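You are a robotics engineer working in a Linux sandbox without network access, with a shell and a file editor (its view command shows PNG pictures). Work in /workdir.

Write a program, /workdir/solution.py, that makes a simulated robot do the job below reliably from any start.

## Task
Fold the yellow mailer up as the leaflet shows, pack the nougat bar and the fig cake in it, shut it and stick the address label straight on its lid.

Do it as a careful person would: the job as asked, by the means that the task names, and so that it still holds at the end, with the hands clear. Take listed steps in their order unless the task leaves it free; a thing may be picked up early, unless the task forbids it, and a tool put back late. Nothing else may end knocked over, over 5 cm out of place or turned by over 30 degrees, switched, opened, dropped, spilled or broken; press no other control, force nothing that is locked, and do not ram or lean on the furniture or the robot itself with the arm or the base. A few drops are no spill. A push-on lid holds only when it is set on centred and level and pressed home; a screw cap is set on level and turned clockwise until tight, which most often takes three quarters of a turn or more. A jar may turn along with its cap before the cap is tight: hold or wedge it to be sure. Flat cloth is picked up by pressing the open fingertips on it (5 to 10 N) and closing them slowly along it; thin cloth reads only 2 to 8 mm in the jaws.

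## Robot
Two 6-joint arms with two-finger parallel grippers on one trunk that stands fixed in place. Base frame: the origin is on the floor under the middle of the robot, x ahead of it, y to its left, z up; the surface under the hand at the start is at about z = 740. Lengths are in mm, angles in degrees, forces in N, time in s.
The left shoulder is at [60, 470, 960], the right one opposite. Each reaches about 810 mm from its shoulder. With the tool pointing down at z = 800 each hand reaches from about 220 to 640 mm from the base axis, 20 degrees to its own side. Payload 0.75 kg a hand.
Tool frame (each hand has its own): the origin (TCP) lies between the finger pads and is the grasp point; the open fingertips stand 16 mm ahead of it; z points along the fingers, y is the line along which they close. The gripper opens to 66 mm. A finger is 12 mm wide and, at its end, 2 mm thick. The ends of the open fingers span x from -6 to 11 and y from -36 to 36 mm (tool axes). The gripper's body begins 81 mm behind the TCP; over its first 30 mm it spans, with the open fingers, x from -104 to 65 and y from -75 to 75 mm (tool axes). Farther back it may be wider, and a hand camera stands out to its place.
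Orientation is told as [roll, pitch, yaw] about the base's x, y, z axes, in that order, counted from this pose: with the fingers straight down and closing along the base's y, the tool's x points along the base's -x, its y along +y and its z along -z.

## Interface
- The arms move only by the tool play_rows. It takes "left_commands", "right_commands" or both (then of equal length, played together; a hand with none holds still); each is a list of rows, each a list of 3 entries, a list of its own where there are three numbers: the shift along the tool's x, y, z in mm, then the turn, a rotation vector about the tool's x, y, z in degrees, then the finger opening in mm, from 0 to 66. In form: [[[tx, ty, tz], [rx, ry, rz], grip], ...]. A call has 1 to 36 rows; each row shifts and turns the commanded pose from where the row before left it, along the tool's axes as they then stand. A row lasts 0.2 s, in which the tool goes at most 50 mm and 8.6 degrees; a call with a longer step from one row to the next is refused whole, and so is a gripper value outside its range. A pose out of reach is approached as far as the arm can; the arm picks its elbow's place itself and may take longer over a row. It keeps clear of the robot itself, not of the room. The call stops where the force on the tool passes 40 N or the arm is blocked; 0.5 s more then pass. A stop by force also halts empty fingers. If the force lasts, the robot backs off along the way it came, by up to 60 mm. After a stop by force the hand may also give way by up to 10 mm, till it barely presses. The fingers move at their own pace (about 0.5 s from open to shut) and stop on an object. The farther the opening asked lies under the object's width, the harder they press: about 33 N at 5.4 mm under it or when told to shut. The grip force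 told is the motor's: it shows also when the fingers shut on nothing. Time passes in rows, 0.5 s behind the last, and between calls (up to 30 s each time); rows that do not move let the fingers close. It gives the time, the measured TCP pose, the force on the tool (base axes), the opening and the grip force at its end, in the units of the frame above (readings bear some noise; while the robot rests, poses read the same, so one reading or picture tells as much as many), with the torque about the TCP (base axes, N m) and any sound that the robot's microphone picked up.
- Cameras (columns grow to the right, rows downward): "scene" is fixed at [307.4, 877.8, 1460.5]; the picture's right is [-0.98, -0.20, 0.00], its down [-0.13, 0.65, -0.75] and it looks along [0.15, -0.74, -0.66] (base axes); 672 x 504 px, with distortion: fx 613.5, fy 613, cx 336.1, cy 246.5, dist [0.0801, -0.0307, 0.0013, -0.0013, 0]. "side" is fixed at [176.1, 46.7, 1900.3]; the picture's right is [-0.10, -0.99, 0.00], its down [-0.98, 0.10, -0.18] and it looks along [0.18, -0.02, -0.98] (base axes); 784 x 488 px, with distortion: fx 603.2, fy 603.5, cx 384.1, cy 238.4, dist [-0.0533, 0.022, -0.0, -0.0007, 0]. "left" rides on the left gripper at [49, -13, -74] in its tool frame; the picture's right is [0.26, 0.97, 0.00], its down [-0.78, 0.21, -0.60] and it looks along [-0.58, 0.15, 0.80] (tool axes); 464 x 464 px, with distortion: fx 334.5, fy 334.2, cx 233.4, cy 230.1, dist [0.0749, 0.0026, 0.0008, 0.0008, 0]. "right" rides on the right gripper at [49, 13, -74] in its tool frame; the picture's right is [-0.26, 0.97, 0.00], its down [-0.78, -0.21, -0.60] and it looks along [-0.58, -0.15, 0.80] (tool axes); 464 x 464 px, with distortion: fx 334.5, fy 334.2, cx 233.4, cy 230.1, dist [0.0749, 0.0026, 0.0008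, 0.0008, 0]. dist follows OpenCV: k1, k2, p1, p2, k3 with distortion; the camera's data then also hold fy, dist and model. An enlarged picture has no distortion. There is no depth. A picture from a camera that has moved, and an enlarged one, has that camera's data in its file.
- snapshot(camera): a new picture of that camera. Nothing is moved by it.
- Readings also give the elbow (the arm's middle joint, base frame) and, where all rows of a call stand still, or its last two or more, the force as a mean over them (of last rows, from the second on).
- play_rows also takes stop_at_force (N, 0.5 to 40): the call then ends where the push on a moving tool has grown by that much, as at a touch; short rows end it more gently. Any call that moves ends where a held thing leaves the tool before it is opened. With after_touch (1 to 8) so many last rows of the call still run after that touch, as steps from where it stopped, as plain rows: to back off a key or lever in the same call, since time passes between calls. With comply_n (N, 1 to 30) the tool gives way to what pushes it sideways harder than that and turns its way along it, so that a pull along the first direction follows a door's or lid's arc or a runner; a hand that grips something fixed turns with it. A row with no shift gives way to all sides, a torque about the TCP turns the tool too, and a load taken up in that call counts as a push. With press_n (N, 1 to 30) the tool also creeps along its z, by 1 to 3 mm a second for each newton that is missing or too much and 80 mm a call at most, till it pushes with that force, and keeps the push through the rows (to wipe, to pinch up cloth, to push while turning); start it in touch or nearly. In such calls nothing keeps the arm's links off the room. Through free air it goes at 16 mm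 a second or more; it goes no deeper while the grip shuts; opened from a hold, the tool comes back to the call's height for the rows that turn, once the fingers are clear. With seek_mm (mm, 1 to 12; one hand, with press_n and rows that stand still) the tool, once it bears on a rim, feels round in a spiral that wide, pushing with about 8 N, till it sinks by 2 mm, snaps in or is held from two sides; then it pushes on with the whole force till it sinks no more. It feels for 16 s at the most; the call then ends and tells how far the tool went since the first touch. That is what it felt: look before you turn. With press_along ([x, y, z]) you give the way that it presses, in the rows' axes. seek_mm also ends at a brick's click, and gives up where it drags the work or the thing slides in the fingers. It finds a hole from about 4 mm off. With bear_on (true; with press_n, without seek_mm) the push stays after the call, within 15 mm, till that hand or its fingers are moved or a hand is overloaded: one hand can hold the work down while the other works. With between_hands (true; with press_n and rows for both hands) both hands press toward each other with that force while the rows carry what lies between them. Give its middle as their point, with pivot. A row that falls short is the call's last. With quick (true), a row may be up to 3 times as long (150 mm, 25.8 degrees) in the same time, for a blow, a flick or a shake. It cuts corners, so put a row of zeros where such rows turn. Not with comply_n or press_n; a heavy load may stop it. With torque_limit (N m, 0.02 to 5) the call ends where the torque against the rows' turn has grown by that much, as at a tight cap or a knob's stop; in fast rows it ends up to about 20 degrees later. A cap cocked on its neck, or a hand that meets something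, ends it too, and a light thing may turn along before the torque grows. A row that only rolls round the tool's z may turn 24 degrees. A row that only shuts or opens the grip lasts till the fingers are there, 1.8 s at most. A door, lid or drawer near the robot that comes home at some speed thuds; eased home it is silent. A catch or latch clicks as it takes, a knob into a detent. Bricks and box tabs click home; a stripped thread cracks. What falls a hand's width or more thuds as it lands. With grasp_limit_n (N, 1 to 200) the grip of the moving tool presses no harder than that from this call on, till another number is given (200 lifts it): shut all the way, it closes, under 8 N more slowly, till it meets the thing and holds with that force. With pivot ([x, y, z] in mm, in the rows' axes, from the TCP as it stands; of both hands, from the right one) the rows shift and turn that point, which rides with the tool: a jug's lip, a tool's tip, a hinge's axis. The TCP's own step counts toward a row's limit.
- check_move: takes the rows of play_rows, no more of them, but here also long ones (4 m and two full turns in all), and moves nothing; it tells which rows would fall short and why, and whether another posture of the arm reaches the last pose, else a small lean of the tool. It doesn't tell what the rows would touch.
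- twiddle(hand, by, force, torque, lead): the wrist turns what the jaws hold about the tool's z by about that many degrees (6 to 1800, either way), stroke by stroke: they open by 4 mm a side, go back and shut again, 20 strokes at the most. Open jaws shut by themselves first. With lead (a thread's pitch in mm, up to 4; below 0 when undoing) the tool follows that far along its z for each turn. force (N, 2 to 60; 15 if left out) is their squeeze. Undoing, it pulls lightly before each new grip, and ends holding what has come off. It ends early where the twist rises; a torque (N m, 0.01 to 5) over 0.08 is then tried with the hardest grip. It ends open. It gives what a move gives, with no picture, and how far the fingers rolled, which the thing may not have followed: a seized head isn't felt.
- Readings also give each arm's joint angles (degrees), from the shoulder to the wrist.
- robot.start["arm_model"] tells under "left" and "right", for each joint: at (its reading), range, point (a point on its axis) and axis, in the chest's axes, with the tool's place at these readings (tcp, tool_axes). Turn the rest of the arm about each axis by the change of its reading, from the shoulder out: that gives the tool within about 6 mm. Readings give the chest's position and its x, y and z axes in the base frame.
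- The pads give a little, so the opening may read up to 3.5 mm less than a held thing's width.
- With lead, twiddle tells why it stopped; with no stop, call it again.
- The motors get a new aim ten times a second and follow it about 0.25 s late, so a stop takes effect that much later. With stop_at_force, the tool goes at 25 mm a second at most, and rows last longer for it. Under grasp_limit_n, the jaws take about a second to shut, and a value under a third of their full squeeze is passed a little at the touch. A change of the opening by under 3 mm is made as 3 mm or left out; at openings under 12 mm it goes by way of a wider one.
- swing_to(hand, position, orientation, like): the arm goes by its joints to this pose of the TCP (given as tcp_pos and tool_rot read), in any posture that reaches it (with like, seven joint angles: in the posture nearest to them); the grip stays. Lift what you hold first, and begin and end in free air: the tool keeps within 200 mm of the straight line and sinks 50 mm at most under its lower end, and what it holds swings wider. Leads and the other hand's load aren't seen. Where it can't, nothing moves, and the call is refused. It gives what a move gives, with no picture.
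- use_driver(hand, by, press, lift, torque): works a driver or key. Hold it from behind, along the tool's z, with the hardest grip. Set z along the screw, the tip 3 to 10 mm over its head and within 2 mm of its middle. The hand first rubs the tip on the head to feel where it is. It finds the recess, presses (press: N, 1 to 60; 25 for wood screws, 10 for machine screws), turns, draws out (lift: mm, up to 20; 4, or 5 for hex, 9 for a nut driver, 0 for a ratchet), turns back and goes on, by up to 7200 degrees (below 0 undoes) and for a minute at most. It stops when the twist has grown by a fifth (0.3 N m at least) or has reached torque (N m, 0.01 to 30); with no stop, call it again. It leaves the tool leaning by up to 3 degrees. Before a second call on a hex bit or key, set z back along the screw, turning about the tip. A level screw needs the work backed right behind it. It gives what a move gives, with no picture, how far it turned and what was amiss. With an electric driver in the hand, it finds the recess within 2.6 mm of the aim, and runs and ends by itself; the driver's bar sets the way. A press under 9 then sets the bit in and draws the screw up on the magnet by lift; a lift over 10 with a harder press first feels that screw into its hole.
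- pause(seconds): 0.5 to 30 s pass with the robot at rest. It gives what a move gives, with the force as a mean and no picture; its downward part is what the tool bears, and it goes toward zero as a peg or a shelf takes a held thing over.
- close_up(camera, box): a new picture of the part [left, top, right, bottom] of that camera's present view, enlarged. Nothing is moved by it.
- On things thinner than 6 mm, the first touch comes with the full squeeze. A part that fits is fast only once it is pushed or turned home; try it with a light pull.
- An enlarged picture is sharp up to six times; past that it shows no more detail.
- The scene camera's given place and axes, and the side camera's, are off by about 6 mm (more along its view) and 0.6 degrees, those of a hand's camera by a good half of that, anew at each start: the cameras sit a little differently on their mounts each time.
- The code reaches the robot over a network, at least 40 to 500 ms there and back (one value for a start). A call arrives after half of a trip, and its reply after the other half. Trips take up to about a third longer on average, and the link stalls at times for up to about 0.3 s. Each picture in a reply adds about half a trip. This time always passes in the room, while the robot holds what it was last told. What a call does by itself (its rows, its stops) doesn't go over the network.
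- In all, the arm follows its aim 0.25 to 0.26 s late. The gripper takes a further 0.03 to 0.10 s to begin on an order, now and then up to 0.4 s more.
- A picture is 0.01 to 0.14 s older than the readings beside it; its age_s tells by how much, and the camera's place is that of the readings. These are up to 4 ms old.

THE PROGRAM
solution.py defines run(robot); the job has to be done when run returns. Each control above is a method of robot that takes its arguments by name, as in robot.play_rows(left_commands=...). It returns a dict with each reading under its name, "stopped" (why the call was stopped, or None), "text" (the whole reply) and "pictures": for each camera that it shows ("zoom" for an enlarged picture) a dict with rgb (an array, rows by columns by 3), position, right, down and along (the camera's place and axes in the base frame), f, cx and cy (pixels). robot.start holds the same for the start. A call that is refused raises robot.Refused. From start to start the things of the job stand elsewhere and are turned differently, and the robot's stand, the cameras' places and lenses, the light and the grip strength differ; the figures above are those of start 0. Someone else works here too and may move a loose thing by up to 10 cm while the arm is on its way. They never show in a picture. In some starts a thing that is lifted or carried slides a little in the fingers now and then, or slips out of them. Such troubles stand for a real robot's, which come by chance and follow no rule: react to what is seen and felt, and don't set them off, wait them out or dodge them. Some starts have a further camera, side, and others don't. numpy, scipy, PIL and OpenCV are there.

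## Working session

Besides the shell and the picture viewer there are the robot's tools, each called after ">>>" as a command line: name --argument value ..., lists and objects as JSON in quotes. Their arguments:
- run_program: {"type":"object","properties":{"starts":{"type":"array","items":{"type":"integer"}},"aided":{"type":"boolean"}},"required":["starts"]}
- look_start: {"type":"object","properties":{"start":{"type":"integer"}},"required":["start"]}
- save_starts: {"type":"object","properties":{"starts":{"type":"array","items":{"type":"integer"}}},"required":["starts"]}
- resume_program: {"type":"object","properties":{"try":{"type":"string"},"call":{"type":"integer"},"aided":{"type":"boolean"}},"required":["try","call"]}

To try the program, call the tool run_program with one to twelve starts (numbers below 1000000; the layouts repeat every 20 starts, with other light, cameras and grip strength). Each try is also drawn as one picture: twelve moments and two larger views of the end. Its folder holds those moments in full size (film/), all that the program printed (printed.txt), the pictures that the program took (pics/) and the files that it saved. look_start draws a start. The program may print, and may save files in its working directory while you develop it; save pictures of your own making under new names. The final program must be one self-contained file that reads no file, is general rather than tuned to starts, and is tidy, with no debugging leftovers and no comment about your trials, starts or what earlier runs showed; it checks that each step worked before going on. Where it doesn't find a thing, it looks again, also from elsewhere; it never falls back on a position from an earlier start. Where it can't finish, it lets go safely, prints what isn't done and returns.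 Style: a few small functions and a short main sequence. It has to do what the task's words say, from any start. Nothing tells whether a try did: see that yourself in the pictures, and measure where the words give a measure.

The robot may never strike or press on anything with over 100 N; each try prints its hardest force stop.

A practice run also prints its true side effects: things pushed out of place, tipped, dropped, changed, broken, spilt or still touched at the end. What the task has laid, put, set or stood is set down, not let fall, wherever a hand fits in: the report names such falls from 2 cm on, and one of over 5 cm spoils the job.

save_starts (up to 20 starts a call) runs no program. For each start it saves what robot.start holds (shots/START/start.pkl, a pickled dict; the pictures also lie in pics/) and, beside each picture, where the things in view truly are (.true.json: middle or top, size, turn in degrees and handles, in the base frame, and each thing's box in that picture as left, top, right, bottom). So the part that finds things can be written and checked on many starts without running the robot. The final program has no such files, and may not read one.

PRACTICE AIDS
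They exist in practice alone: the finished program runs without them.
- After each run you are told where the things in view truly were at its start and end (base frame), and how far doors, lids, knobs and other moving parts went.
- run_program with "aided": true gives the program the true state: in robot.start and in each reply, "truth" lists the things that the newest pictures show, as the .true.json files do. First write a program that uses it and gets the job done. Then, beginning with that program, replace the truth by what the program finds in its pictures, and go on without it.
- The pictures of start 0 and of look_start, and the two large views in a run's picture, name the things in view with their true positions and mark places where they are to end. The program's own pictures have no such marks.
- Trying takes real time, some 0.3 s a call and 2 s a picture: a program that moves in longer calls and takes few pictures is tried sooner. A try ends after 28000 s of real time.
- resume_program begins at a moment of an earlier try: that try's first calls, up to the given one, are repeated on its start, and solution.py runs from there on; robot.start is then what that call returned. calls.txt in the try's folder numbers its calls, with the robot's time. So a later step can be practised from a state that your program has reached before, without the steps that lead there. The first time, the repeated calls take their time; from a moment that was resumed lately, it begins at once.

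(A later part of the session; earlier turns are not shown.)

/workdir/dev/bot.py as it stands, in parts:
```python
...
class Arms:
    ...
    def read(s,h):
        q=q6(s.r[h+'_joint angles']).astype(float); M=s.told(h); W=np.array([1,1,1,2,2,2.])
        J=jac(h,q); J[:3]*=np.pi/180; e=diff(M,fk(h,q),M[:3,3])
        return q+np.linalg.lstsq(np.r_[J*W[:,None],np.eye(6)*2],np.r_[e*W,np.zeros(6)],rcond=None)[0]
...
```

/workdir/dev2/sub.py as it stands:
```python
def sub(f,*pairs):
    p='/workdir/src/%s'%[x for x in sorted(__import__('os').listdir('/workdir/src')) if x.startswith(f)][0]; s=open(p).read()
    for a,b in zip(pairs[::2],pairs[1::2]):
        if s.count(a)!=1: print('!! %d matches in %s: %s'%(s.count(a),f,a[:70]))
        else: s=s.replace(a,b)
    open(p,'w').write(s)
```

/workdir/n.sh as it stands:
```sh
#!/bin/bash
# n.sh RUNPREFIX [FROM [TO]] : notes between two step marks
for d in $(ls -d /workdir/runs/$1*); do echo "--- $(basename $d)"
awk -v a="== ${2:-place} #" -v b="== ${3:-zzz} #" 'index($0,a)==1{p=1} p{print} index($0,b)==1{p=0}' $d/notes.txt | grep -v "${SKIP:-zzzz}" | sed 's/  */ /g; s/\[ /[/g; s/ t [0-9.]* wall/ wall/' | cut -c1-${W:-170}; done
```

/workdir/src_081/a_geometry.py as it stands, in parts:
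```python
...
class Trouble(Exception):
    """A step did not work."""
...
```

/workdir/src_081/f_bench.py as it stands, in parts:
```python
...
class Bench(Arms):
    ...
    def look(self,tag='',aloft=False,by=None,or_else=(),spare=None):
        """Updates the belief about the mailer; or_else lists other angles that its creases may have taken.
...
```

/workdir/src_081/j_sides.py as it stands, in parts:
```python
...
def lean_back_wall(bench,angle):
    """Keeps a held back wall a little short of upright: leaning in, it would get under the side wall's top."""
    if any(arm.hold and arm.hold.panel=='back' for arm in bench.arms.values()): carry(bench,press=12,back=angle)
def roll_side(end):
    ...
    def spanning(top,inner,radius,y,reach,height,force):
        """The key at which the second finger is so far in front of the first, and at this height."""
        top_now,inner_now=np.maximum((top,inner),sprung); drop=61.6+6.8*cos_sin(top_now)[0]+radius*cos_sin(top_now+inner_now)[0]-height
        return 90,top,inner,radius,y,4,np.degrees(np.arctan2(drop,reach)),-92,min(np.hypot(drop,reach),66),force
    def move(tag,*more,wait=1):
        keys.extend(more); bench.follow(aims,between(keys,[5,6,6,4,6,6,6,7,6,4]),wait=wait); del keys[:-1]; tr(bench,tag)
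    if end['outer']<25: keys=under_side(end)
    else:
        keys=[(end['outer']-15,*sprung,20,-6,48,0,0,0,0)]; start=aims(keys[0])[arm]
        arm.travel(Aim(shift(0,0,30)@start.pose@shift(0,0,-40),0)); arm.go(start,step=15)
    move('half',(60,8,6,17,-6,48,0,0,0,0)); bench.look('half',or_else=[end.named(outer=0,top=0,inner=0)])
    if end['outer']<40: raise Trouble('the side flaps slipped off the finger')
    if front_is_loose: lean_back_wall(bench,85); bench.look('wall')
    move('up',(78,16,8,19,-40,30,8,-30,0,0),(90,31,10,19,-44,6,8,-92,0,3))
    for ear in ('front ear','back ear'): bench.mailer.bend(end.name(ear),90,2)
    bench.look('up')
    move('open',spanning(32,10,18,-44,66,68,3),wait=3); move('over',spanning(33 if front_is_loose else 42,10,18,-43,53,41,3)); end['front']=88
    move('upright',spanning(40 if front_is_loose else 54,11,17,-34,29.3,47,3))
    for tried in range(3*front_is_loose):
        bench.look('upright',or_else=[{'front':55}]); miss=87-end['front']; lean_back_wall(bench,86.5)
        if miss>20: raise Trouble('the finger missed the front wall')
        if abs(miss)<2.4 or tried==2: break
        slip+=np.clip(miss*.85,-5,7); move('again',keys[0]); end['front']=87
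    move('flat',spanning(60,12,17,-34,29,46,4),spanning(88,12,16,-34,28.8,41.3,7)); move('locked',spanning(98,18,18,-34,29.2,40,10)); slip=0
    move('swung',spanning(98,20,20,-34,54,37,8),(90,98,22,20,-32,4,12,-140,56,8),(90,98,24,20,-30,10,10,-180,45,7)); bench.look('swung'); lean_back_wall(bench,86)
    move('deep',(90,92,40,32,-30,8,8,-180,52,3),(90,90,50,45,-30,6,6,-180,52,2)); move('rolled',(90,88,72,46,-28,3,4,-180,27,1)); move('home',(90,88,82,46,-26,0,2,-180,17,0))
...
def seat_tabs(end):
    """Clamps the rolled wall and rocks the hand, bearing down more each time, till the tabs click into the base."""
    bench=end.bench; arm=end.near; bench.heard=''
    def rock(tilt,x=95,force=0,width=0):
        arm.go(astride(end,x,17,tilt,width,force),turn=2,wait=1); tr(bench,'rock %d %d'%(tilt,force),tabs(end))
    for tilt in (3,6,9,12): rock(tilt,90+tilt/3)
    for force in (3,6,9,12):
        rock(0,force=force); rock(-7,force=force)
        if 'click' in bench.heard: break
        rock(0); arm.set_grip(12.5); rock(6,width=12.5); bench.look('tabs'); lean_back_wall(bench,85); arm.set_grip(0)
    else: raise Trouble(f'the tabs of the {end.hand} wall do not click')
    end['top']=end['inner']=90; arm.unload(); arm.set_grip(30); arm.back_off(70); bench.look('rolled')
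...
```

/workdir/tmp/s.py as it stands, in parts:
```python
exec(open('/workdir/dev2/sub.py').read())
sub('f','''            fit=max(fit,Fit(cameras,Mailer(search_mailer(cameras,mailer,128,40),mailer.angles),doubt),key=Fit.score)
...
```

```bash
cd /workdir; for r in 167 169 163; do W=190 ./n.sh 081_start$r "left side" "left top" | awk '/rock 6 0/{exit} {print}' | sed 's/ w[0-9.]* g[0-9]* R e.*//; s/scsileri\|scleri//' | grep -v "tipped\|at edge\|lowered\|rivals"; done
```

```text
--- 081_start167
== left side #144 wall 924 pic 138 rows 730 cpu 45
 . half #149 back=79 ouL=46 toL=25 inL=7 beL=76 feL=74 L e[0 1 -2]
look half #153  0.90 [443 4 0 -85] e[0 0 0] front=69 back=78 ouL=47 toL=12(24)? inL=19(7)? beL=77 feL=75
look wall #158  0.93 [444 4 0 -85] e[0 -1 0] front=68 back=86 ouL=47 toL=11(22) inL=20(5) beL=77(83) feL=75
 . up #159 front=68 back=86 ouL=90 toL=33 inL=10 beL=90 feL=94 L e[2 2 -3]
look up #163  0.93 [444 4 0 -85] e[0 -1 0] front=69 back=86 ouL=91 toL=32? inL=11? beL=90 feL=90(94)
 . open #164 front=68 back=87 ouL=90 toL=34 inL=9 feL=95 L e[5 1 0]
 . over #165 front=68 back=87 ouL=90 toL=36 inL=10 feL=95 L e[0 1 -2]
 . upright #166 front=80 back=87 ouL=90 toL=46 inL=11 beL=90 feL=92 L e[-2 1 -4]
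look upright #170  0.90 [445 5 0 -85] e[0 -1 1] front=80 back=87 ouL=90 toL=46? inL=15(11)? beL=90 feL=90
 . again #172 front=84 back=88 ouL=90 toL=52 inL=10 beL=90 feL=90 L e[-1 0 -4]
look upright #176  0.88 [448 6 0 -88] e[-1 -2 0] front=83 back=88 ouL=90 toL=48(52)? inL=17(10)? beL=90 feL=90
 . again #178 front=86 back=86 ouL=90 toL=53 inL=8 beL=90 feL=90 L e[-3 -2 -4]
look upright #182  0.94 [451 8 0 -89] e[0 -1 0] front=85 back=86 ouL=89 toL=50? inL=18(8)? beL=90 feL=90
 . flat #184 front=92 back=86 ouL=90 toL=68 inL=33 beL=90 feL=90 L e[-1 -1 -1]
 . locked #185 front=92 back=86 ouL=87 toL=62 inL=86 beL=89 feL=89 L e[-2 3 -10]
 . swung #186 front=90 back=86 ouL=86 toL=59 inL=83 beL=89 feL=89 L e[-2 5 -10]
look swung #189 scsiri 0.93 [453 10 0 -90] e[0 -1 0] front=84(90) back=86 ouL=86 toL=104(59)? inL=29(82)? beL=90 feL=90
 . deep #191 front=84 back=87 ouL=86 toL=58 inL=83 beL=89 feL=89 L e[0 0 -3]
 . rolled #192 front=82 back=87 ouL=89 toL=64 inL=95 beL=89 feL=89 L e[0 1 -2]
 . home #194 front=82 back=86 ouL=90 toL=64 inL=107 beL=90 feL=91 L e[0 1 -1]
 . rock 3 0 #195 front=82 back=86 ouL=90 toL=61 inL=118 beL=90 feL=90 L e[1 2 -3]
--- 081_start169
== left side #224 wall 1406 pic 199 rows 1133 cpu 62
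 . half #229 back=78 ouL=57 toL=6 inL=5 beL=80 feL=74 L e[1 1 4]
look half #233  0.88 [443 0 0 -88] e[-4 -2 -1] front=68 back=78 ouL=54(58) toL=5? inL=10(5)? beL=78 feL=78(74)
look wall #238  0.86 [445 1 0 -88] e[-5 -2 -1] front=68 back=86 ouL=55(59) toL=6? inL=13(4)? beL=79(85) feL=78
 . up #239 back=87 ouL=90 toL=30 inL=12 beL=90 feL=94 L e[2 3 3]
look up #243  0.92 [445 1 0 -87] e[-4 -2 0] front=68 back=87 ouL=90 toL=29? inL=9? beL=90 feL=90(94)
 . open #244 front=68 back=87 ouL=90 toL=32 inL=9 feL=94 L e[4 1 7]
 . over #245 front=68 back=87 ouL=90 toL=32 inL=9 beL=90 feL=94 L e[1 2 5]
 . upright #246 front=82 back=87 ouL=90 toL=44 inL=11 beL=90 feL=90 L e[-4 2 2]
look upright #250  0.91 [446 2 0 -88] e[-4 -2 0] front=82 back=87 ouL=91 toL=44? inL=12? beL=90 feL=90
 . again #252 front=84 back=87 ouL=90 toL=50 inL=10 beL=90 feL=90 L e[-2 1 0]
look upright #256  0.92 [450 3 0 -90] e[-4 -3 -1] front=84 back=87 ouL=91 toL=46(50)? inL=14(10)? beL=90 feL=90
 . again #258 front=88 back=86 ouL=90 toL=53 inL=9 beL=90 feL=90 L e[-4 -1 0]
look upright #262  0.92 [452 5 0 -91] e[-4 -2 -1] front=88 back=86 ouL=91 toL=47(52)? inL=15(9)? beL=90 feL=90
 . flat #264 front=92 back=86 ouL=90 toL=68 inL=45 beL=90 feL=90 L e[-3 -1 2]
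 . locked #265 front=91 back=86 ouL=88 toL=76 inL=81 beL=89 feL=89 L e[-5 4 -8]
 . swung #266 front=86 back=86 ouL=85 toL=68 inL=67 beL=89 feL=89 L e[-1 3 -2]
look swung #270  0.93 [452 6 0 -91] e[-5 -2 0] front=86 back=86 ouL=86 toL=101(68)? inL=28(66)? beL=90 feL=90
 . deep #272 front=84 back=86 ouL=87 toL=69 inL=72 beL=89 feL=89 L e[-1 1 3]
 . rolled #273 front=83 back=86 ouL=89 toL=76 inL=82 beL=89 feL=89 L e[-1 1 5]
 . home #274 front=83 back=86 ouL=90 toL=78 inL=90 beL=90 feL=92 L e[-2 0 6]
 . rock 3 0 #275 front=83 back=86 ouL=90 toL=69 inL=111 beL=90 feL=90 L e[-1 3 4]
--- 081_start163
== left side #146 wall 973 pic 120 rows 803 cpu 40
 . half #151 back=78 ouL=55 toL=6 inL=5 beL=79 feL=74 L e[1 0 -3]
look half #154  0.91 [447 26 0 -88] e[2 2 0] front=71 back=78 ouL=53 toL=5? inL=11(5)? beL=79? feL=78(74)?
look wall #158  0.85 [448 26 0 -87] e[3 1 0] front=70 back=86 ouL=53 toL=4? inL=12(4)? beL=79(85)? feL=78?
 . up #159 back=87 ouL=91 toL=31 inL=9 beL=93 feL=94 L e[3 4 -4]
look up #162  0.87 [443 23 0 -84] e[2 1 0] front=70 back=87 ouL=91 toL=32? inL=11? beL=90(93) feL=90(94)
 . open #163 front=70 back=88 ouL=90 toL=38 inL=9 beL=90 feL=95 beR=3 wiR=2 L e[5 1 -1]
 . over #164 front=70 back=88 ouL=90 toL=42 inL=10 beL=90 feL=96 beR=3 wiR=2 L e[2 0 -4]
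 . upright #165 front=85 back=88 ouL=90 toL=60 inL=9 beL=90 feL=90 L e[-2 1 -6]
look upright #168  0.84 [443 23 0 -84] e[2 1 0] front=86 back=88 ouL=90 toL=49(60)? inL=18(9)? beL=90 feL=90
 . flat #170 front=88 back=86 ouL=90 toL=100 inL=27 beL=90 feL=90 L e[0 -1 -6]
 . locked #171 front=88 back=87 ouL=90 toL=99 inL=60 beL=90 feL=90 L e[-3 6 -17]
 . swung #172 front=85 back=87 ouL=88 toL=94 inL=49 beL=89 feL=89 L e[-3 6 -13]
look swung #174 scri 0.81 [448 30 0 -88] e[2 1 0] front=86 back=86 ouL=89 toL=107(94)? inL=32(49)? beL=90 feL=90
 . deep #176 front=85 back=87 ouL=88 toL=92 inL=52 beL=89 feL=89 L e[-1 1 -5]
 . rolled #177 front=85 back=87 ouL=89 toL=94 inL=67 beL=89 feL=90 L e[0 1 -5]
 . home #178 front=84 back=87 ouL=90 toL=88 inL=75 beL=90 feL=90 L e[-2 -1 -3]
 . rock 3 0 #179 front=83 back=87 ouL=90 toL=69 inL=109 beL=90 feL=90 L e[-1 4 -4]
```

```bash
cd /workdir; cat > tmp/t4.py <<'E'
import glob,re,sys
for d in sorted(sum([glob.glob('/workdir/runs/%s*'%p) for p in sys.argv[1:]],[])):
    t=open(d+'/notes.txt').read()
    if '== left side' not in t: continue
    t=t.split('== left side')[1].split('== left top')[0].split('TROUBLE')[0]; o=[]
    for l in t.split('\n'):
        m=re.match(r' \. (over|upright|again|flat|locked|swung|home) #',l)
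        if m:
            g=lambda k:(re.search(k+r'=(-?\d+)',l) or [0,'?'])[1]; e=re.search(r'L e\[(.*?)\]',l)[1].split()
            o.append('%s %s/%s/%s'%(m[1][:2],g('front'),g('toL'),g('inL'))+('(%s)'%','.join(e) if m[1] in('upright','flat') else ''))
    print(d[-12:].replace('_start',':'),*o,'click' if 'click' in t.replace('do not click','') else 'NO')
E
python3 tmp/t4.py 080 081
```

```text
080:111 ov 68/48/11 up 75/57/23(-1,0,-3) ag 91/59/21 ag 92/59/21 fl 88/98/24(-3,-1,-6) lo 88/98/55 sw 86/92/42 ho 84/82/83 click
080:113 ov 68/38/9 up 92/62/9(-2,1,-4) ag 83/64/8 ag 83/68/8 fl 84/92/33(1,0,-5) lo 85/93/70 sw 85/90/56 ho 84/76/92 click
080:116 ov 68/40/10 up 90/64/9(1,3,-6) ag 90/64/8 ag 90/64/8 fl 88/100/15(5,3,-5) lo 88/100/56 sw 86/96/47 ho 84/77/91 click
080:117 ov 66/32/10 up 92/48/11(3,0,2) ag 91/47/9 ag 89/50/9 fl 84/91/7(5,3,0) lo 85/96/13 sw 86/99/16 ho 86/98/62 click
080:119 ov 66/31/10 up 86/44/12(1,0,6) fl 84/87/9(0,0,1) lo 86/95/17 sw 86/94/18 ho 86/97/64 click
080:141 ov 68/47/11 up 70/54/28(-2,-1,-4) NO
080:142 ov 68/46/10 up 80/60/14(-2,-2,-1) ag 91/63/12 fl 90/98/18(-3,-3,-5) lo 90/98/56 sw 86/93/44 ho 84/83/83 click
080:143 ov 66/30/10 up 88/47/11(0,-1,5) fl 84/91/10(-1,0,2) lo 85/96/30 sw 86/97/22 ho 86/96/64 click
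080:145 ov 69/45/12 up 74/58/19(0,2,-3) ag 90/62/18 fl 91/98/20(-6,-2,-6) lo 91/99/58 sw 85/91/45 ho 84/86/79 click
080:146 NO
080:149 ov 66/40/11 up 84/53/10(1,2,5) ag 90/60/10 ag 90/56/8 fl 90/99/9(0,1,0) lo 90/99/35 sw 86/97/32 ho 86/96/65 click
081:153 ov 70/43/9 up 84/56/9(-1,-1,-4) ag 86/62/9 fl 91/100/14(1,-2,-4) lo 91/99/59 sw 90/95/47 ho 84/78/89 click
081:157 ov 66/30/10 up 84/38/11(-1,1,3) ag 85/41/11 fl 87/94/8(-1,0,-1) lo 89/99/25 sw 85/94/16 ho 86/98/62 click
081:158 ov 69/40/10 up 82/54/11(-3,2,-3) ag 85/60/10 fl 87/100/15(0,1,-2) lo 87/99/60 sw 85/93/49 ho 84/83/83 click
081:161 ov 68/37/11 up 80/47/11(-2,0,-2) ag 85/53/10 ag 86/54/9 fl 91/79/37(-2,-1,-3) lo 91/98/62 sw 90/92/48 ho 84/82/83 click
081:163 ov 70/42/10 up 85/60/9(-2,1,-6) fl 88/100/27(0,-1,-6) lo 88/99/60 sw 85/94/49 ho 84/88/75 click
081:164 ov 67/30/10 up 86/42/11(-1,3,0) fl 89/99/8(0,2,-1) lo 89/100/36 sw 86/98/33 ho 86/96/66 click
081:167 ov 68/36/10 up 80/46/11(-2,1,-4) ag 84/52/10 ag 86/53/8 fl 92/68/33(-1,-1,-1) lo 92/62/86 sw 90/59/83 ho 82/64/107 NO
081:169 ov 68/32/9 up 82/44/11(-4,2,2) ag 84/50/10 ag 88/53/9 fl 92/68/45(-3,-1,2) lo 91/76/81 sw 86/68/67 ho 83/78/90 NO
081:170 ov 68/25/12 up 82/39/13(2,9,-10) ag 90/50/14 ag 90/51/14 fl 91/100/17(2,2,-5) lo 91/99/59 sw 90/94/49 ho 84/85/81 click
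```

```bash
cd /workdir; for r in 169 167 163; do W=250 ./n.sh 081_start$r "left side" "left top" | awk '/rock 3 0/{p=1} p{print} /TROUBLE/{n++} n==3{exit}' | sed 's/ R e\[[^]]*\] w[0-9.]* g[0-9]*//; s/scsileri\|scleri//; s/ [bf]eL=[0-9]*//g; s/front=[0-9]* back=[0-9]* ouL=90 toL=[0-9]*//; s/ to / /' | grep -v "rivals\|look tabs\|rock [369] 0" | cut -c1-150 | head -$([ $r = 169 ] && echo 34 || echo 9); done
```

```text
 . rock 12 0 #278  inL=118 L e[-1 -2 5] w13.5 g31 tab 86.7 4.9 56.7 f 82.8
 . rock 0 3 #279  inL=108 L e[-1 1 4] w8.2 g26 tab 91.9 2.9 72.6 f 83.0
 . rock -7 3 #280  inL=103 L e[-1 1 4] w9.0 g27 tab 91.9 2.4 76.9 f 83.2
 . rock 0 0 #281  inL=111 L e[-1 1 4] w8.2 g24 tab 91.9 3.4 68.6 f 82.9
 . rock 0 6 #289  inL=107 L e[-1 1 3] w8.2 g29 tab 91.9 2.9 73.0 f 83.0
 . rock -7 6 #290  inL=103 L e[-2 1 3] w8.9 g30 tab 92.0 2.3 77.7 f 83.3
 . rock 0 0 #291  inL=111 L e[-1 1 3] w8.2 g28 tab 91.8 3.3 69.4 f 83.0
 . rock 0 9 #299  inL=107 L e[-1 1 3] w8.2 g28 tab 92.0 2.8 73.7 f 83.0
 . rock -7 9 #300  inL=101 L e[0 1 2] w9.0 g30 tab 91.9 2.1 79.1 f 83.4
 . rock 0 0 #301  inL=109 L e[-1 1 3] w8.2 g28 tab 91.9 3.1 71.0 f 83.1
 . rock 0 12 #309  inL=105 L e[0 1 3] w8.2 g28 tab 91.9 2.6 75.3 f 83.1
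 . rock -7 12 #310  inL=101 L e[0 1 2] w8.9 g30 tab 91.9 2.1 79.3 f 83.4
 . rock 0 0 #311  inL=109 L e[0 1 3] w8.2 g28 tab 91.9 3.1 71.5 f 83.1
TROUBLE the tabs of the left wall do not click #318  inL=110
look again #330  0.90 [451 6 0 -90] e[-5 -2 0] front=75 back=90 ouL=50 toL=42? inL=66?(86)?
 . half #333 back=90 ouL=70 toL=62 inL=46 L e[1 0 2] w0.0 g24 
look half #337  0.79 [451 6 0 -90] e[-5 -2 0] front=77 back=90 ouL=70 toL=43(62)? inL=66(46)?(88)(118)?
look wall #342  0.81 [451 6 0 -90] e[-5 -2 0] front=76 back=85 ouL=72 toL=43(62)? inL=65(46)?(86)(120)?
 . up #343 front=78 back=84 ouL=74 toL=51 inL=59 L e[2 2 6] w0.0 g24 
look up #347  0.93 [445 3 0 -87] e[-5 -2 0] front=74(79) back=84 ouL=74 toL=44(51)? inL=66(59)?(87)(119)
 . open #348 front=77 back=82 ouL=62 toL=45 inL=67 L e[7 5 7] w66.0 g1 
 . over #349 front=77 back=82 ouL=63 toL=45 inL=67 L e[2 3 6] w55.7 g0 
 . upright #350 front=83 back=83 ouL=64 toL=44 inL=72 L e[-5 0 3] w32.9 g0 
look upright #354  0.90 [444 4 0 -88] e[-4 -3 -1] front=83 back=83 ouL=65 toL=30(44)? inL=84(72)?(97)
 . again #356 front=84 back=88 ouL=65 toL=44 inL=72 L e[-4 -1 3] w33.0 g0 
look upright #360  0.92 [445 5 0 -89] e[-5 -2 -1] front=83 back=88 ouL=65 toL=32(44)? inL=83(72)?(87)(98)
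 . again #362 front=84 back=86 ouL=65 toL=44 inL=72 L e[-6 0 3] w33.0 g1 
look upright #366  0.91 [447 5 0 -90] e[-4 -3 0] front=84 back=86 ouL=65 toL=31(44)? inL=84(72)?(86)(97)
 . flat #368 front=87 back=86 ouL=67 toL=37 inL=82 L e[-4 -7 16] w29.5 g0 
 . locked #369 front=87 back=86 ouL=67 toL=36 inL=83 L e[0 -6 21] w29.3 g0 
 . swung #370 front=87 back=87 ouL=67 toL=38 inL=81 beR=-3 L e[5 0 21] w45.9 g4 
look swung #374  0.79 [464 12 0 -99] e[-5 -3 0] front=87 back=87 ouL=85(67) toL=97(40)? inL=66(79)?(96)
TEXT []
TROUBLE stopped in row 7 (left hand): the force on the tool passed its limit at 40 N (the readings are from after the stop); the commanded pose is now
 . rock 12 0 #198  inL=120 L e[-1 -1 -2] w13.3 g29 tab 87.3 5.0 54.6 f 82.2
 . rock 0 3 #199  inL=116 L e[-2 2 -3] w8.1 g28 tab 91.9 3.8 64.3 f 82.3
 . rock -7 3 #200  inL=114 L e[-1 2 -3] w9.2 g29 tab 91.8 3.6 65.9 f 82.5
 . rock 0 0 #201  inL=120 L e[-1 2 -3] w8.1 g28 tab 91.9 4.2 60.1 f 82.5
 . rock 0 6 #209  inL=115 L e[0 0 -2] w8.3 g27 tab 91.8 3.8 64.5 f 82.4
 . rock -7 6 #210  inL=114 L e[0 1 -2] w9.0 g29 tab 91.9 3.6 66.2 f 82.5
 . rock 0 0 #211  inL=119 L e[0 0 -2] w8.1 g28 tab 91.9 4.2 60.2 f 82.6
 . rock 0 9 #219  inL=113 L e[-1 0 -1] w8.3 g28 tab 91.8 3.6 66.7 f 82.6
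 . rock -7 9 #220  inL=112 L e[-1 1 -2] w9.2 g29 tab 91.8 3.4 68.2 f 82.7
 . rock 12 0 #182  inL=111 L e[-1 0 -4] w13.2 g24 tab 88.0 3.9 65.4 f 82.9
 . rock 0 3 #183  inL=102 L e[-1 1 -5] w8.5 g22 tab 92.0 2.3 78.4 f 83.3
 . rock -7 3 #184  inL=100 L e[0 1 -5] w9.8 g24 click, click tab 91.9 2.0 80.5 f 83.6
look rolled #189 scri 0.89 [451 31 0 -89] e[2 1 0] front=81(87) back=87 ouL=91 toL=91(81)? inL=91(99)?
== left top #189 wall 1317 pic 161 rows 1097 cpu 49
```

```bash
cd /workdir; cat > tmp/ed.py <<'E'
exec(open('/workdir/dev2/sub.py').read())
sub('j',"""    for tried in range(3*front_is_loose):
        bench.look('upright',or_else=[{'front':55}]); miss=87-end['front']; lean_back_wall(bench,86.5)
        if miss>20: raise Trouble('the finger missed the front wall')
        if abs(miss)<2.4 or tried==2: break
        slip+=np.clip(miss*.85,-5,7); move('again',keys[0]); end['front']=87
    move('flat',spanning(60,12,17,-34,29,46,4),spanning(88,12,16,-34,28.8,41.3,7)); move('locked'""",
"""    if front_is_loose:
        bench.look('upright',or_else=[{'front':55}]); lean_back_wall(bench,86.5)
        if end['front']<67: raise Trouble('the finger missed the front wall')
        slip=np.interp(end['front'],[72,80,83,87,92],[4,1.5,0,0,-4.5])
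    for _ in range(3):
        move('flat',spanning(60,12,17,-34,29,46,4),spanning(88,12,16,-34,28.8,41.3,7))
        if not front_is_loose: break
        end['front']=87; bench.look('flat')
        if 82.5<end['front']<90.3: break
        slip+=np.clip(87-end['front'],-3.5,3.5); move('eased',spanning(50,12,17,-34,29,46,1))
    move('locked'""",
"""    for force in (3,6,9,12):
        rock(0,force=force); rock(-7,force=force)
""","""    for force,tilt in ((3,-7),(6,-9),(10,-12),(14,-15)):
        rock(0,force=force); rock(tilt,force=force)
""")
E
python3 tmp/ed.py; W=170 ./n.sh 081_start158 cake | head -16; W=150 ./n.sh 081_start161 cake | cut -c1-150 | grep -v "^look\|^{" | head -50
```

```text
--- 081_start158
== cake #353 wall 2305 pic 263 rows 1956 cpu 75
spot fig cake #355 scsi 0.69 [229 336 758 -74] e[-4 2 0 0]
spot fig cake #357 le 1.00 [228 337 758 -73] e[-5 3 0 1]
TEXT ["left hand out of reach, approached as far as the arm can: row 4 (row 4: the arm would meet the robot's body; short by 10.0 mm and 0.0 degrees)"]
TROUBLE an arm fell short of its aim #359 front=89 back=90 wiL=94
TEXT ["left hand out of reach, approached as far as the arm can: row 1 (row 1: the arm would meet the robot's body; short by 6.0 mm and 1.0 degrees)"]
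TROUBLE an arm fell short of its aim #360 front=89 back=90 wiL=94
TEXT ["left hand out of reach, approached as far as the arm can: row 1 (row 1: the arm would meet the robot's body; short by 6.0 mm and 1.0 degrees)"]
TROUBLE an arm fell short of its aim #361 front=89 back=90 wiL=94
TEXT ["left hand out of reach, approached as far as the arm can: row 1 (row 1: the arm would meet the robot's body; short by 5.0 mm and 1.0 degrees)"]
TROUBLE an arm fell short of its aim #362 front=89 back=90 wiL=94
TEXT ["left hand out of reach, approached as far as the arm can: row 1 (row 1: the arm would meet the robot's body; short by 6.0 mm and 1.0 degrees)"]
TROUBLE an arm fell short of its aim #363 front=89 back=90 wiL=94
TEXT ["left hand out of reach, approached as far as the arm can: row 1 (row 1: the arm would meet the robot's body; short by 6.0 mm and 1.0 degrees)"]
TROUBLE an arm fell short of its aim #364 front=89 back=90 wiL=94
--- 081_start161
== cake #436 wall 2644 pic 277 rows 2252 cpu 104
spot fig cake #438 scsi 0.24 [382 321 758 65] e[1 4 0 3]
spot fig cake #440 le 1.00 [385 320 758 63] e[4 3 0 1]
spot fig cake #442 le 1.00 [386 320 758 63] e[5 3 0 1]
spot fig cake #446 le 0.95 [386 320 758 63] e[5 3 0 1]
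 . around #455 front=89 back=89 wiL=92 L e[-2 -3 0] w66.0 g0 
 . gripped #456 front=89 back=89 wiL=92 L e[-2 -2 1] w49.3 g4 
 . above #467 front=89 back=89 wiL=93 L e[-1 1 -2] w49.3 g3 
 . low #470 front=89 back=89 L e[1 0 0] w49.5 g5 
 . let go #471 front=89 back=89 L e[-1 2 -4] w63.1 g0 
== nougat #477 wall 2774 pic 293 rows 2360 cpu 109
spot nougat bar #479 scsi 0.97 [522 320 757 41] e[2 3 0 0]
spot nougat bar #481 le 1.00 [524 321 757 41] e[4 4 0 0]
spot nougat bar #485 le 0.86 [525 320 757 41] e[5 3 0 0]
 . around #494 front=89 back=89 wiL=92 L e[0 -4 0] w63.6 g0 
 . gripped #495 front=89 back=89 wiL=92 L e[0 -5 1] w44.2 g4 
TROUBLE the nougat bar is not in the fingers #497 front=89 back=89 wiL=92
spot nougat bar #510 scsi 0.97 [521 317 757 41] e[2 2 0 0]
spot nougat bar #512 le 1.00 [523 318 757 41] e[4 3 0 0]
spot nougat bar #516 le 0.86 [524 318 757 41] e[5 3 0 0]
 . around #525 front=89 back=89 wiL=92 L e[0 -1 -1] w66.0 g0 
 . gripped #526 front=89 back=89 wiL=92 L e[1 -2 1] w44.2 g5 
TROUBLE the nougat bar is not in the fingers #531 front=89 wiL=92 wiR=94
spot nougat bar #544 scsi 0.57 [214 169 757 -3] e[-38 49 0 -90]
spot nougat bar #546 le 0.45 [214 171 757 -3] e[-38 51 0 -90]
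spot nougat bar #548 le 0.32 [305 163 757 -5] e[53 43 0 88]
spot nougat bar #550 le 0.16 [637 497 757 -56] e[385 377 0 37]
spot nougat bar #552 le 0.10 [643 544 757 93] e[391 424 0 6]
spot nougat bar #554 le 0.32 [634 218 757 1] e[382 98 0 -86]
spot nougat bar #556 le 0.33 [635 248 757 0] e[383 128 0 -87]
spot nougat bar #558 le 0.24 [639 603 757 -27] e[387 483 0 66]
TROUBLE the nougat bar is nowhere to be seen #558 wiL=92
spot nougat bar #571 scsi 0.57 [214 167 757 -1] e[-38 47 0 -88]
spot nougat bar #573 le 0.45 [213 171 757 -3] e[-39 51 0 -90]
spot nougat bar #575 le 0.38 [305 163 757 -6] e[53 43 0 87]
spot nougat bar #577 le 0.16 [643 499 757 -61] e[391 379 0 32]
spot nougat bar #579 le 0.11 [153 592 757 -90] e[-99 472 0 3]
spot nougat bar #581 le 0.31 [635 218 757 1] e[383 98 0 -86]
spot nougat bar #583 le 0.33 [635 248 757 0] e[383 128 0 -87]
spot nougat bar #585 le 0.24 [639 603 757 -27] e[387 483 0 66]
TROUBLE the nougat bar is nowhere to be seen #585 wiL=92
spot nougat bar #598 scsi 0.56 [214 169 757 -4] e[-38 49 0 89]
spot nougat bar #600 le 0.47 [214 171 757 -4] e[-38 51 0 89]
spot nougat bar #602 le 0.38 [305 163 757 -6] e[53 43 0 87]
spot nougat bar #604 le 0.18 [586 401 757 1] e[334 281 0 -86]
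spot nougat bar #606 le 0.15 [646 546 757 91] e[394 426 0 4]
spot nougat bar #608 le 0.30 [634 218 757 1] e[382 98 0 -86]
spot nougat bar #610 le 0.33 [635 248 757 0] e[383 128 0 -87]
spot nougat bar #612 le 0.23 [639 603 757 -27] e[387 483 0 66]
```

```bash
cd /workdir; cat > tmp/t5.py <<'E'
import glob,re,sys,ast,numpy as np
for d in sorted(sum([glob.glob('/workdir/runs/%s*'%p) for p in sys.argv[1:]],[])):
    t=open(d+'/notes.txt').read(); o=[]
    if '== cake' not in t: continue
    for l in t.split('== cake')[1].split('== shut')[0].split('\n'):
        if l.startswith('{') and '} {' in l:
            a,b=l.split('} {'); a=ast.literal_eval(a+'}'); b=ast.literal_eval('{'+b); y=np.radians(b['yaw']); v=np.subtract(a['centre'][:2],b['centre'][:2])
            o.append('%s x%.0f y%.0f z%.0f a%.0f'%(a['name'][:3],v@[np.cos(y),np.sin(y)],v@[-np.sin(y),np.cos(y)],a['centre'][2]-740,(a['yaw']-b['yaw']+90)%180-90))
        m=re.match(r' \. (gripped|above|low) #(\d+).* L e\[(.*?)\] w(\S+) g(\S+)',l)
        if m and m[1]=='gripped': o.append('g#%s w%s/%s'%(m[2],m[4],m[5]))
        if l.startswith('TROUBLE'): o.append('!!'+re.search(r'#\d+',l)[0]+l[11:22])
    print(d[-12:].replace('_start',':'),' | '.join(o[:9]))
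E
python3 tmp/t5.py 080 081; grep -h "^{" runs/081_start163/notes.txt | head -2 | cut -c1-500
```

```text
080:111 g#384 w49.1/4 | fig x1 y27 z12 a1 | g#419 w44.0/6 | nou x-1 y-21 z11 a0
080:113 g#383 w49.1/5 | !!#385 fig cake i | g#410 w49.3/4 | fig x0 y27 z12 a-1 | g#448 w44.2/6 | !!#450 nougat bar | g#472 w44.7/3 | nou x-0 y-23 z11 a0
080:116 g#370 w49.1/4 | fig x-3 y27 z12 a-1 | g#409 w44.1/6 | nou x-2 y-25 z11 a0
080:117 g#453 w48.7/5 | fig x-0 y27 z12 a1 | !!#479arm fell sh | !!#493arm fell sh | !!#507arm fell sh | !!#521arm fell sh | !!#535arm fell sh | !!#549arm fell sh
080:119 g#450 w49.3/3 | fig x-3 y26 z12 a0 | g#484 w44.3/5 | nou x-3 y-23 z11 a0
080:142 g#421 w48.8/6 | fig x1 y28 z12 a0 | g#455 w44.6/2 | nou x-2 y-22 z11 a0
080:143 !!#455arm fell sh | !!#473arm fell sh | !!#491arm fell sh | !!#509arm fell sh | !!#527arm fell sh | !!#545arm fell sh
080:145 g#372 w49.4/4 | fig x-2 y27 z12 a0 | g#411 w44.2/6 | nou x2 y-23 z11 a0
080:146 g#413 w49.2/3 | fig x0 y26 z12 a-1 | g#457 w44.1/5 | nou x2 y-25 z11 a-1
080:149 g#462 w49.0/6 | fig x3 y27 z12 a1 | g#499 w44.5/3 | nou x-0 y-23 z11 a0
081:153 g#423 w49.0/6 | fig x-3 y25 z12 a0 | g#458 w44.5/4 | nou x7 y-23 z11 a1
081:157 g#458 w48.7/6 | !!#460 fig cake i | g#484 w49.0/4 | fig x-3 y28 z12 a0 | g#532 w44.1/6 | g#548 w44.1/4 | nou x-2 y-23 z11 a0
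081:158 !!#359arm fell sh | !!#360arm fell sh | !!#361arm fell sh | !!#362arm fell sh | !!#363arm fell sh | !!#364arm fell sh
081:161 g#456 w49.3/4 | fig x-3 y29 z12 a1 | g#495 w44.2/4 | !!#497 nougat bar | g#526 w44.2/5 | !!#531 nougat bar | !!#558 nougat bar | !!#585 nougat bar | !!#612 nougat bar
081:163 g#351 w49.0/5 | g#372 w49.5/3 | fig x-4 y28 z12 a0 | g#407 w44.2/5 | nou x2 y-22 z11 a0
081:164 g#451 w49.0/5 | fig x-2 y27 z12 a1 | g#488 w44.0/6 | nou x-2 y-23 z11 a0
081:170 g#401 w48.7/6 | !!#403 fig cake i | g#428 w49.0/4 | fig x-4 y26 z12 a0 | g#458 w44.0/6 | !!#460 nougat bar | g#480 w44.2/4 | nou x-5 y-22 z11 a0
{'name': 'fig cake', 'centre': [426.0, 97.0, 752.0], 'size': [100.0, 50.0, 18.0], 'yaw': -90.0, 'tilt': 0, 'foot_top_z': [743.0, 761.0]} {'name': 'yellow mailer', 'centre': [398.0, 93.0, 741.0], 'size': [196.0, 118.0, 3.0], 'yaw': -90.0, 'tilt': 0, 'foot_top_z': [740.0, 743.0]}
{'name': 'nougat bar', 'centre': [375.0, 92.0, 751.0], 'size': [135.0, 45.0, 17.0], 'yaw': 91.0, 'tilt': 0, 'foot_top_z': [743.0, 760.0]} {'name': 'yellow mailer', 'centre': [397.0, 94.0, 741.0], 'size': [196.0, 118.0, 3.0], 'yaw': -89.0, 'tilt': 0, 'foot_top_z': [740.0, 743.0]}
```

```bash
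cd /workdir && ls && wc -l src/* && cat mk.sh && cat src/l_goods.py
```

```text
__pycache__
build.sh
dev
dev2
exp
exp2
fakes.sh
last.sh
mk.sh
n.sh
notes.txt
pics
replay.sh
runs
shots
solution.py
src
src_078
src_080
src_081
start0
tmp
  104 src/a_geometry.py
   62 src/b_mailer.py
  154 src/c_vision.py
   65 src/d_rig.py
  168 src/e_arms.py
  129 src/f_bench.py
   71 src/g_place.py
   48 src/h_hold.py
   81 src/i_walls.py
  101 src/j_sides.py
   61 src/k_lid.py
   80 src/l_goods.py
   38 src/m_label.py
   48 src/y_recover.py
   16 src/z_main.py
 1226 total
#!/bin/bash
# usage: [UNTIL=step] [NOSIDE=1] [EXP=file] mk.sh [RUN STEP [RUN STEP ...]]
cd /workdir; cat src/*.py dev2/harness.py $EXP > solution.py; echo "RESUME=[]" >> solution.py
while [ -n "$1" ]; do d=$(basename $(ls -d runs/$1* | head -1)); echo "RESUME+=[('$d','$2')]" >> solution.py; echo $d $(grep "^== $2 #" runs/$d/notes.txt | cut -c1-40); shift; shift; done
echo "UNTIL='$UNTIL'; NOSIDE=${NOSIDE:-0}" >> solution.py
python3 -m py_compile solution.py
class Thing(NamedTuple):
    """Something loose: its size, the height of its top, its colour and the hand on whose side it lies."""
    name:str
    size:tuple
    top:float
    likeness:object
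    hand:str
CAKE=Thing('fig cake',(100,50,18),TABLE+18,like_purple,'left')
NOUGAT=Thing('nougat bar',(135,45,17),TABLE+17,like_cream,'left')
LABEL=Thing('address label',(76,50,0),TABLE+75.5,like_paper,'right')
SURE=.65
def spot(bench,thing,cameras,guess,reach,turn=90):
    rating,where=find_block(cameras,thing.size,thing.likeness,guess,reach,turn); spotted(thing,cameras,rating,where); return rating,where
def seek(bench,thing):
    """Pose of a thing's top, as the fixed cameras show it or else the hand's camera from one place after another."""
    arm=bench.arms[thing.hand]; middle=pose([400,400*SIDE[arm.hand],thing.top],np.eye(3)); area=apply(middle,corners((-240,240),(-240,240),[0]))
    rating,where=spot(bench,thing,[bench.picture(name,area) for name in bench.rig.fixed],middle,240)
    for target in [where[:3,3],*apply(middle,corners((-90,90),(-130,0,130),[0]))]:
        if rating>SURE: break
        for M in arm.view_poses(target,330,0)[:1]:
            arm.travel(Aim(M,66),wait=1); rating,where=spot(bench,thing,[bench.picture(arm.hand)],middle,240)
    if rating<=SURE: raise Trouble(f'the {thing.name} is nowhere to be seen')
    bench.empty|=(np.linalg.norm(VOXELS[...,:2]-where[:2,3],axis=-1)<95)&(VOXELS[...,2]>thing.top)
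    return where
def map_feeder(bench):
    """Marks the feeder behind the label as solid: its dark sides mirror the table, and so may pass for empty space."""
    local=apply(inv(label_pose(seek(bench,LABEL))),VOXELS)
    bench.empty&=~((np.abs(local[...,:2]-[0,57])<60).all(-1)&(local[...,2]<0))
def sight(bench,thing):
    """Pose of a thing's top as the hand's camera has it from close by."""
    arm=bench.arms[thing.hand]; where=seek(bench,thing)
    for M in arm.view_poses(where[:3,3],240,0)[:2]+arm.view_poses(where[:3,3],330,10)[:1]:
        arm.travel(Aim(M,66),wait=1); rating,seen=spot(bench,thing,[bench.picture(arm.hand)],where,120)
        if rating>SURE: return seen
    raise Trouble(f'the {thing.name} is no longer where it was')
def roomiest(arm,choices):
    """From the first list of poses of which the arm reaches any, one with room to spare; else None."""
    obstacles=arm.bench.obstacles(arm)
    for poses in choices:
        reached=[M for M in poses if arm.reaches(M) and arm.reaches(shift(0,0,70)@M)]
        if reached: return max(reached,key=lambda M:min(arm.gap(arm.solve(shift(0,0,40)@M),66,obstacles,0),30)-abs(arm.solve(M)[5])/100)
def rake(arm,thing,where):
    """Draws a food that lies too near the robot out on to the table, with the fingertips behind it."""
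    behind=apply(where,corners(*np.outer(thing.size[:2],(-.5,.5)),[0]))[:,0].min()-12; R=Ry(45)@axes(-EZ,y=EY)
    def at(x,height): return Aim(tip([x,where[1,3],TABLE+height],R),40)
    if behind>260 or not arm.reaches(at(behind,8).pose): raise Trouble(f'the {thing.name} is out of reach')
    arm.travel(at(behind+15,70)); arm.go(at(behind,35),step=12); arm.settle(); arm.go(at(behind,9),at(behind+55,9),at(behind+45,13),at(behind+50,70),step=8)
def check_grip(arm,thing):
    if abs(arm.width()-thing.size[1]+1)>5: raise Trouble(f'the {thing.name} is not in the fingers')
def grip_food(bench,thing,depth):
    """Shuts the fingers softly on a food's long sides, upright if there is room. Gives the tool's pose, or None if it has to look again."""
    arm=bench.arms[thing.hand]; where=sight(bench,thing)
    def grasps(pitch,skew): return [where@tip([0,0,-depth],Rz(skew+turn)@Ry(pitch)@axes(-EZ,y=EY)) for turn in (0,180)]
    grasp=roomiest(arm,[grasps(0,0),grasps(0,7),grasps(0,-7),grasps(22,0)+grasps(-22,0)])
    if grasp is None: return rake(arm,thing,where)
    arm.travel(Aim(grasp@shift(0,0,-50),66)); arm.settle(2); rating,seen=spot(bench,thing,[bench.picture(arm.hand)],where,16,10)
    if rating<.5 or apart(seen,where)[0]>12: return None
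    grasp=seen@inv(where)@grasp; arm.go(Aim(grasp@shift(0,0,-depth-10)),step=12); arm.settle(); arm.go(Aim(grasp),step=6); arm.settle(4); tr(bench,'around')
    arm.picked_at=grasp; arm.set_grip(0,rows=9,grasp_limit_n=4); tr(bench,'gripped'); check_grip(arm,thing); return grasp
def pick_up(bench,thing,depth):
    """Lifts a food. One that can only be taken aslant is first set down farther from the robot."""
    arm=bench.arms[thing.hand]
    for _ in range(4):
        grasp=grip_food(bench,thing,depth)
        if grasp is None: continue
        if grasp[2,2]<-.99: arm.go(Aim(shift(0,0,85)@grasp),step=15); check_grip(arm,thing); return
        arm.go(*[Aim(shift(x,0,z)@grasp) for x,z in ((0,10),(65,10),(65,1))],step=8); arm.settle()
        arm.set_grip(66,grasp_limit_n=200); arm.picked_at=None; arm.back_off(60)
    raise Trouble(f'the {thing.name} does not stay where it is')
def pack(bench,thing,depth,y,height,tilt):
    """Lays a food in the mailer. The hand leans as far as it needs to pass between the front wall and the lid."""
    arm=bench.arms[thing.hand]; pick_up(bench,thing,depth)
    def place(side,offset=(0,0,0),lean_by=tilt):
        return bench.mailer.pose@shift(*offset)@pose([0,y,height],Rx(lean_by))@tip([0,0,thing.size[2]/2-depth],axes(-EZ,x=side*EX))
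    side=1 if arm.reaches(place(1)) and arm.reaches(place(1,(0,-60,75))) else -1
    arm.travel(Aim(place(side,(0,-70,80)))); arm.settle(2); check_grip(arm,thing); bench.look('packing')
    arm.go(Aim(place(side,(0,-20,62),max(tilt,0))),Aim(place(side,(0,min(-tilt/4,-2),25),max(tilt,0))),step=12); arm.settle(2); tr(bench,'above')
    arm.go(Aim(place(side)),step=6); arm.settle(2); tr(bench,'low'); check_grip(arm,thing)
    arm.set_grip(thing.size[1]+5+max(tilt,0)/3,grasp_limit_n=200); arm.picked_at=None; tr(bench,'let go')
    arm.go(Aim(place(side,(0,-max(tilt,0)/3,20),max(tilt,0))),Aim(place(side,(0,-50,95),max(tilt,0))),step=12); arm.park(); bench.look('packed'); note(TRUTH.get(thing.name),TRUTH.get('yellow mailer'))
```

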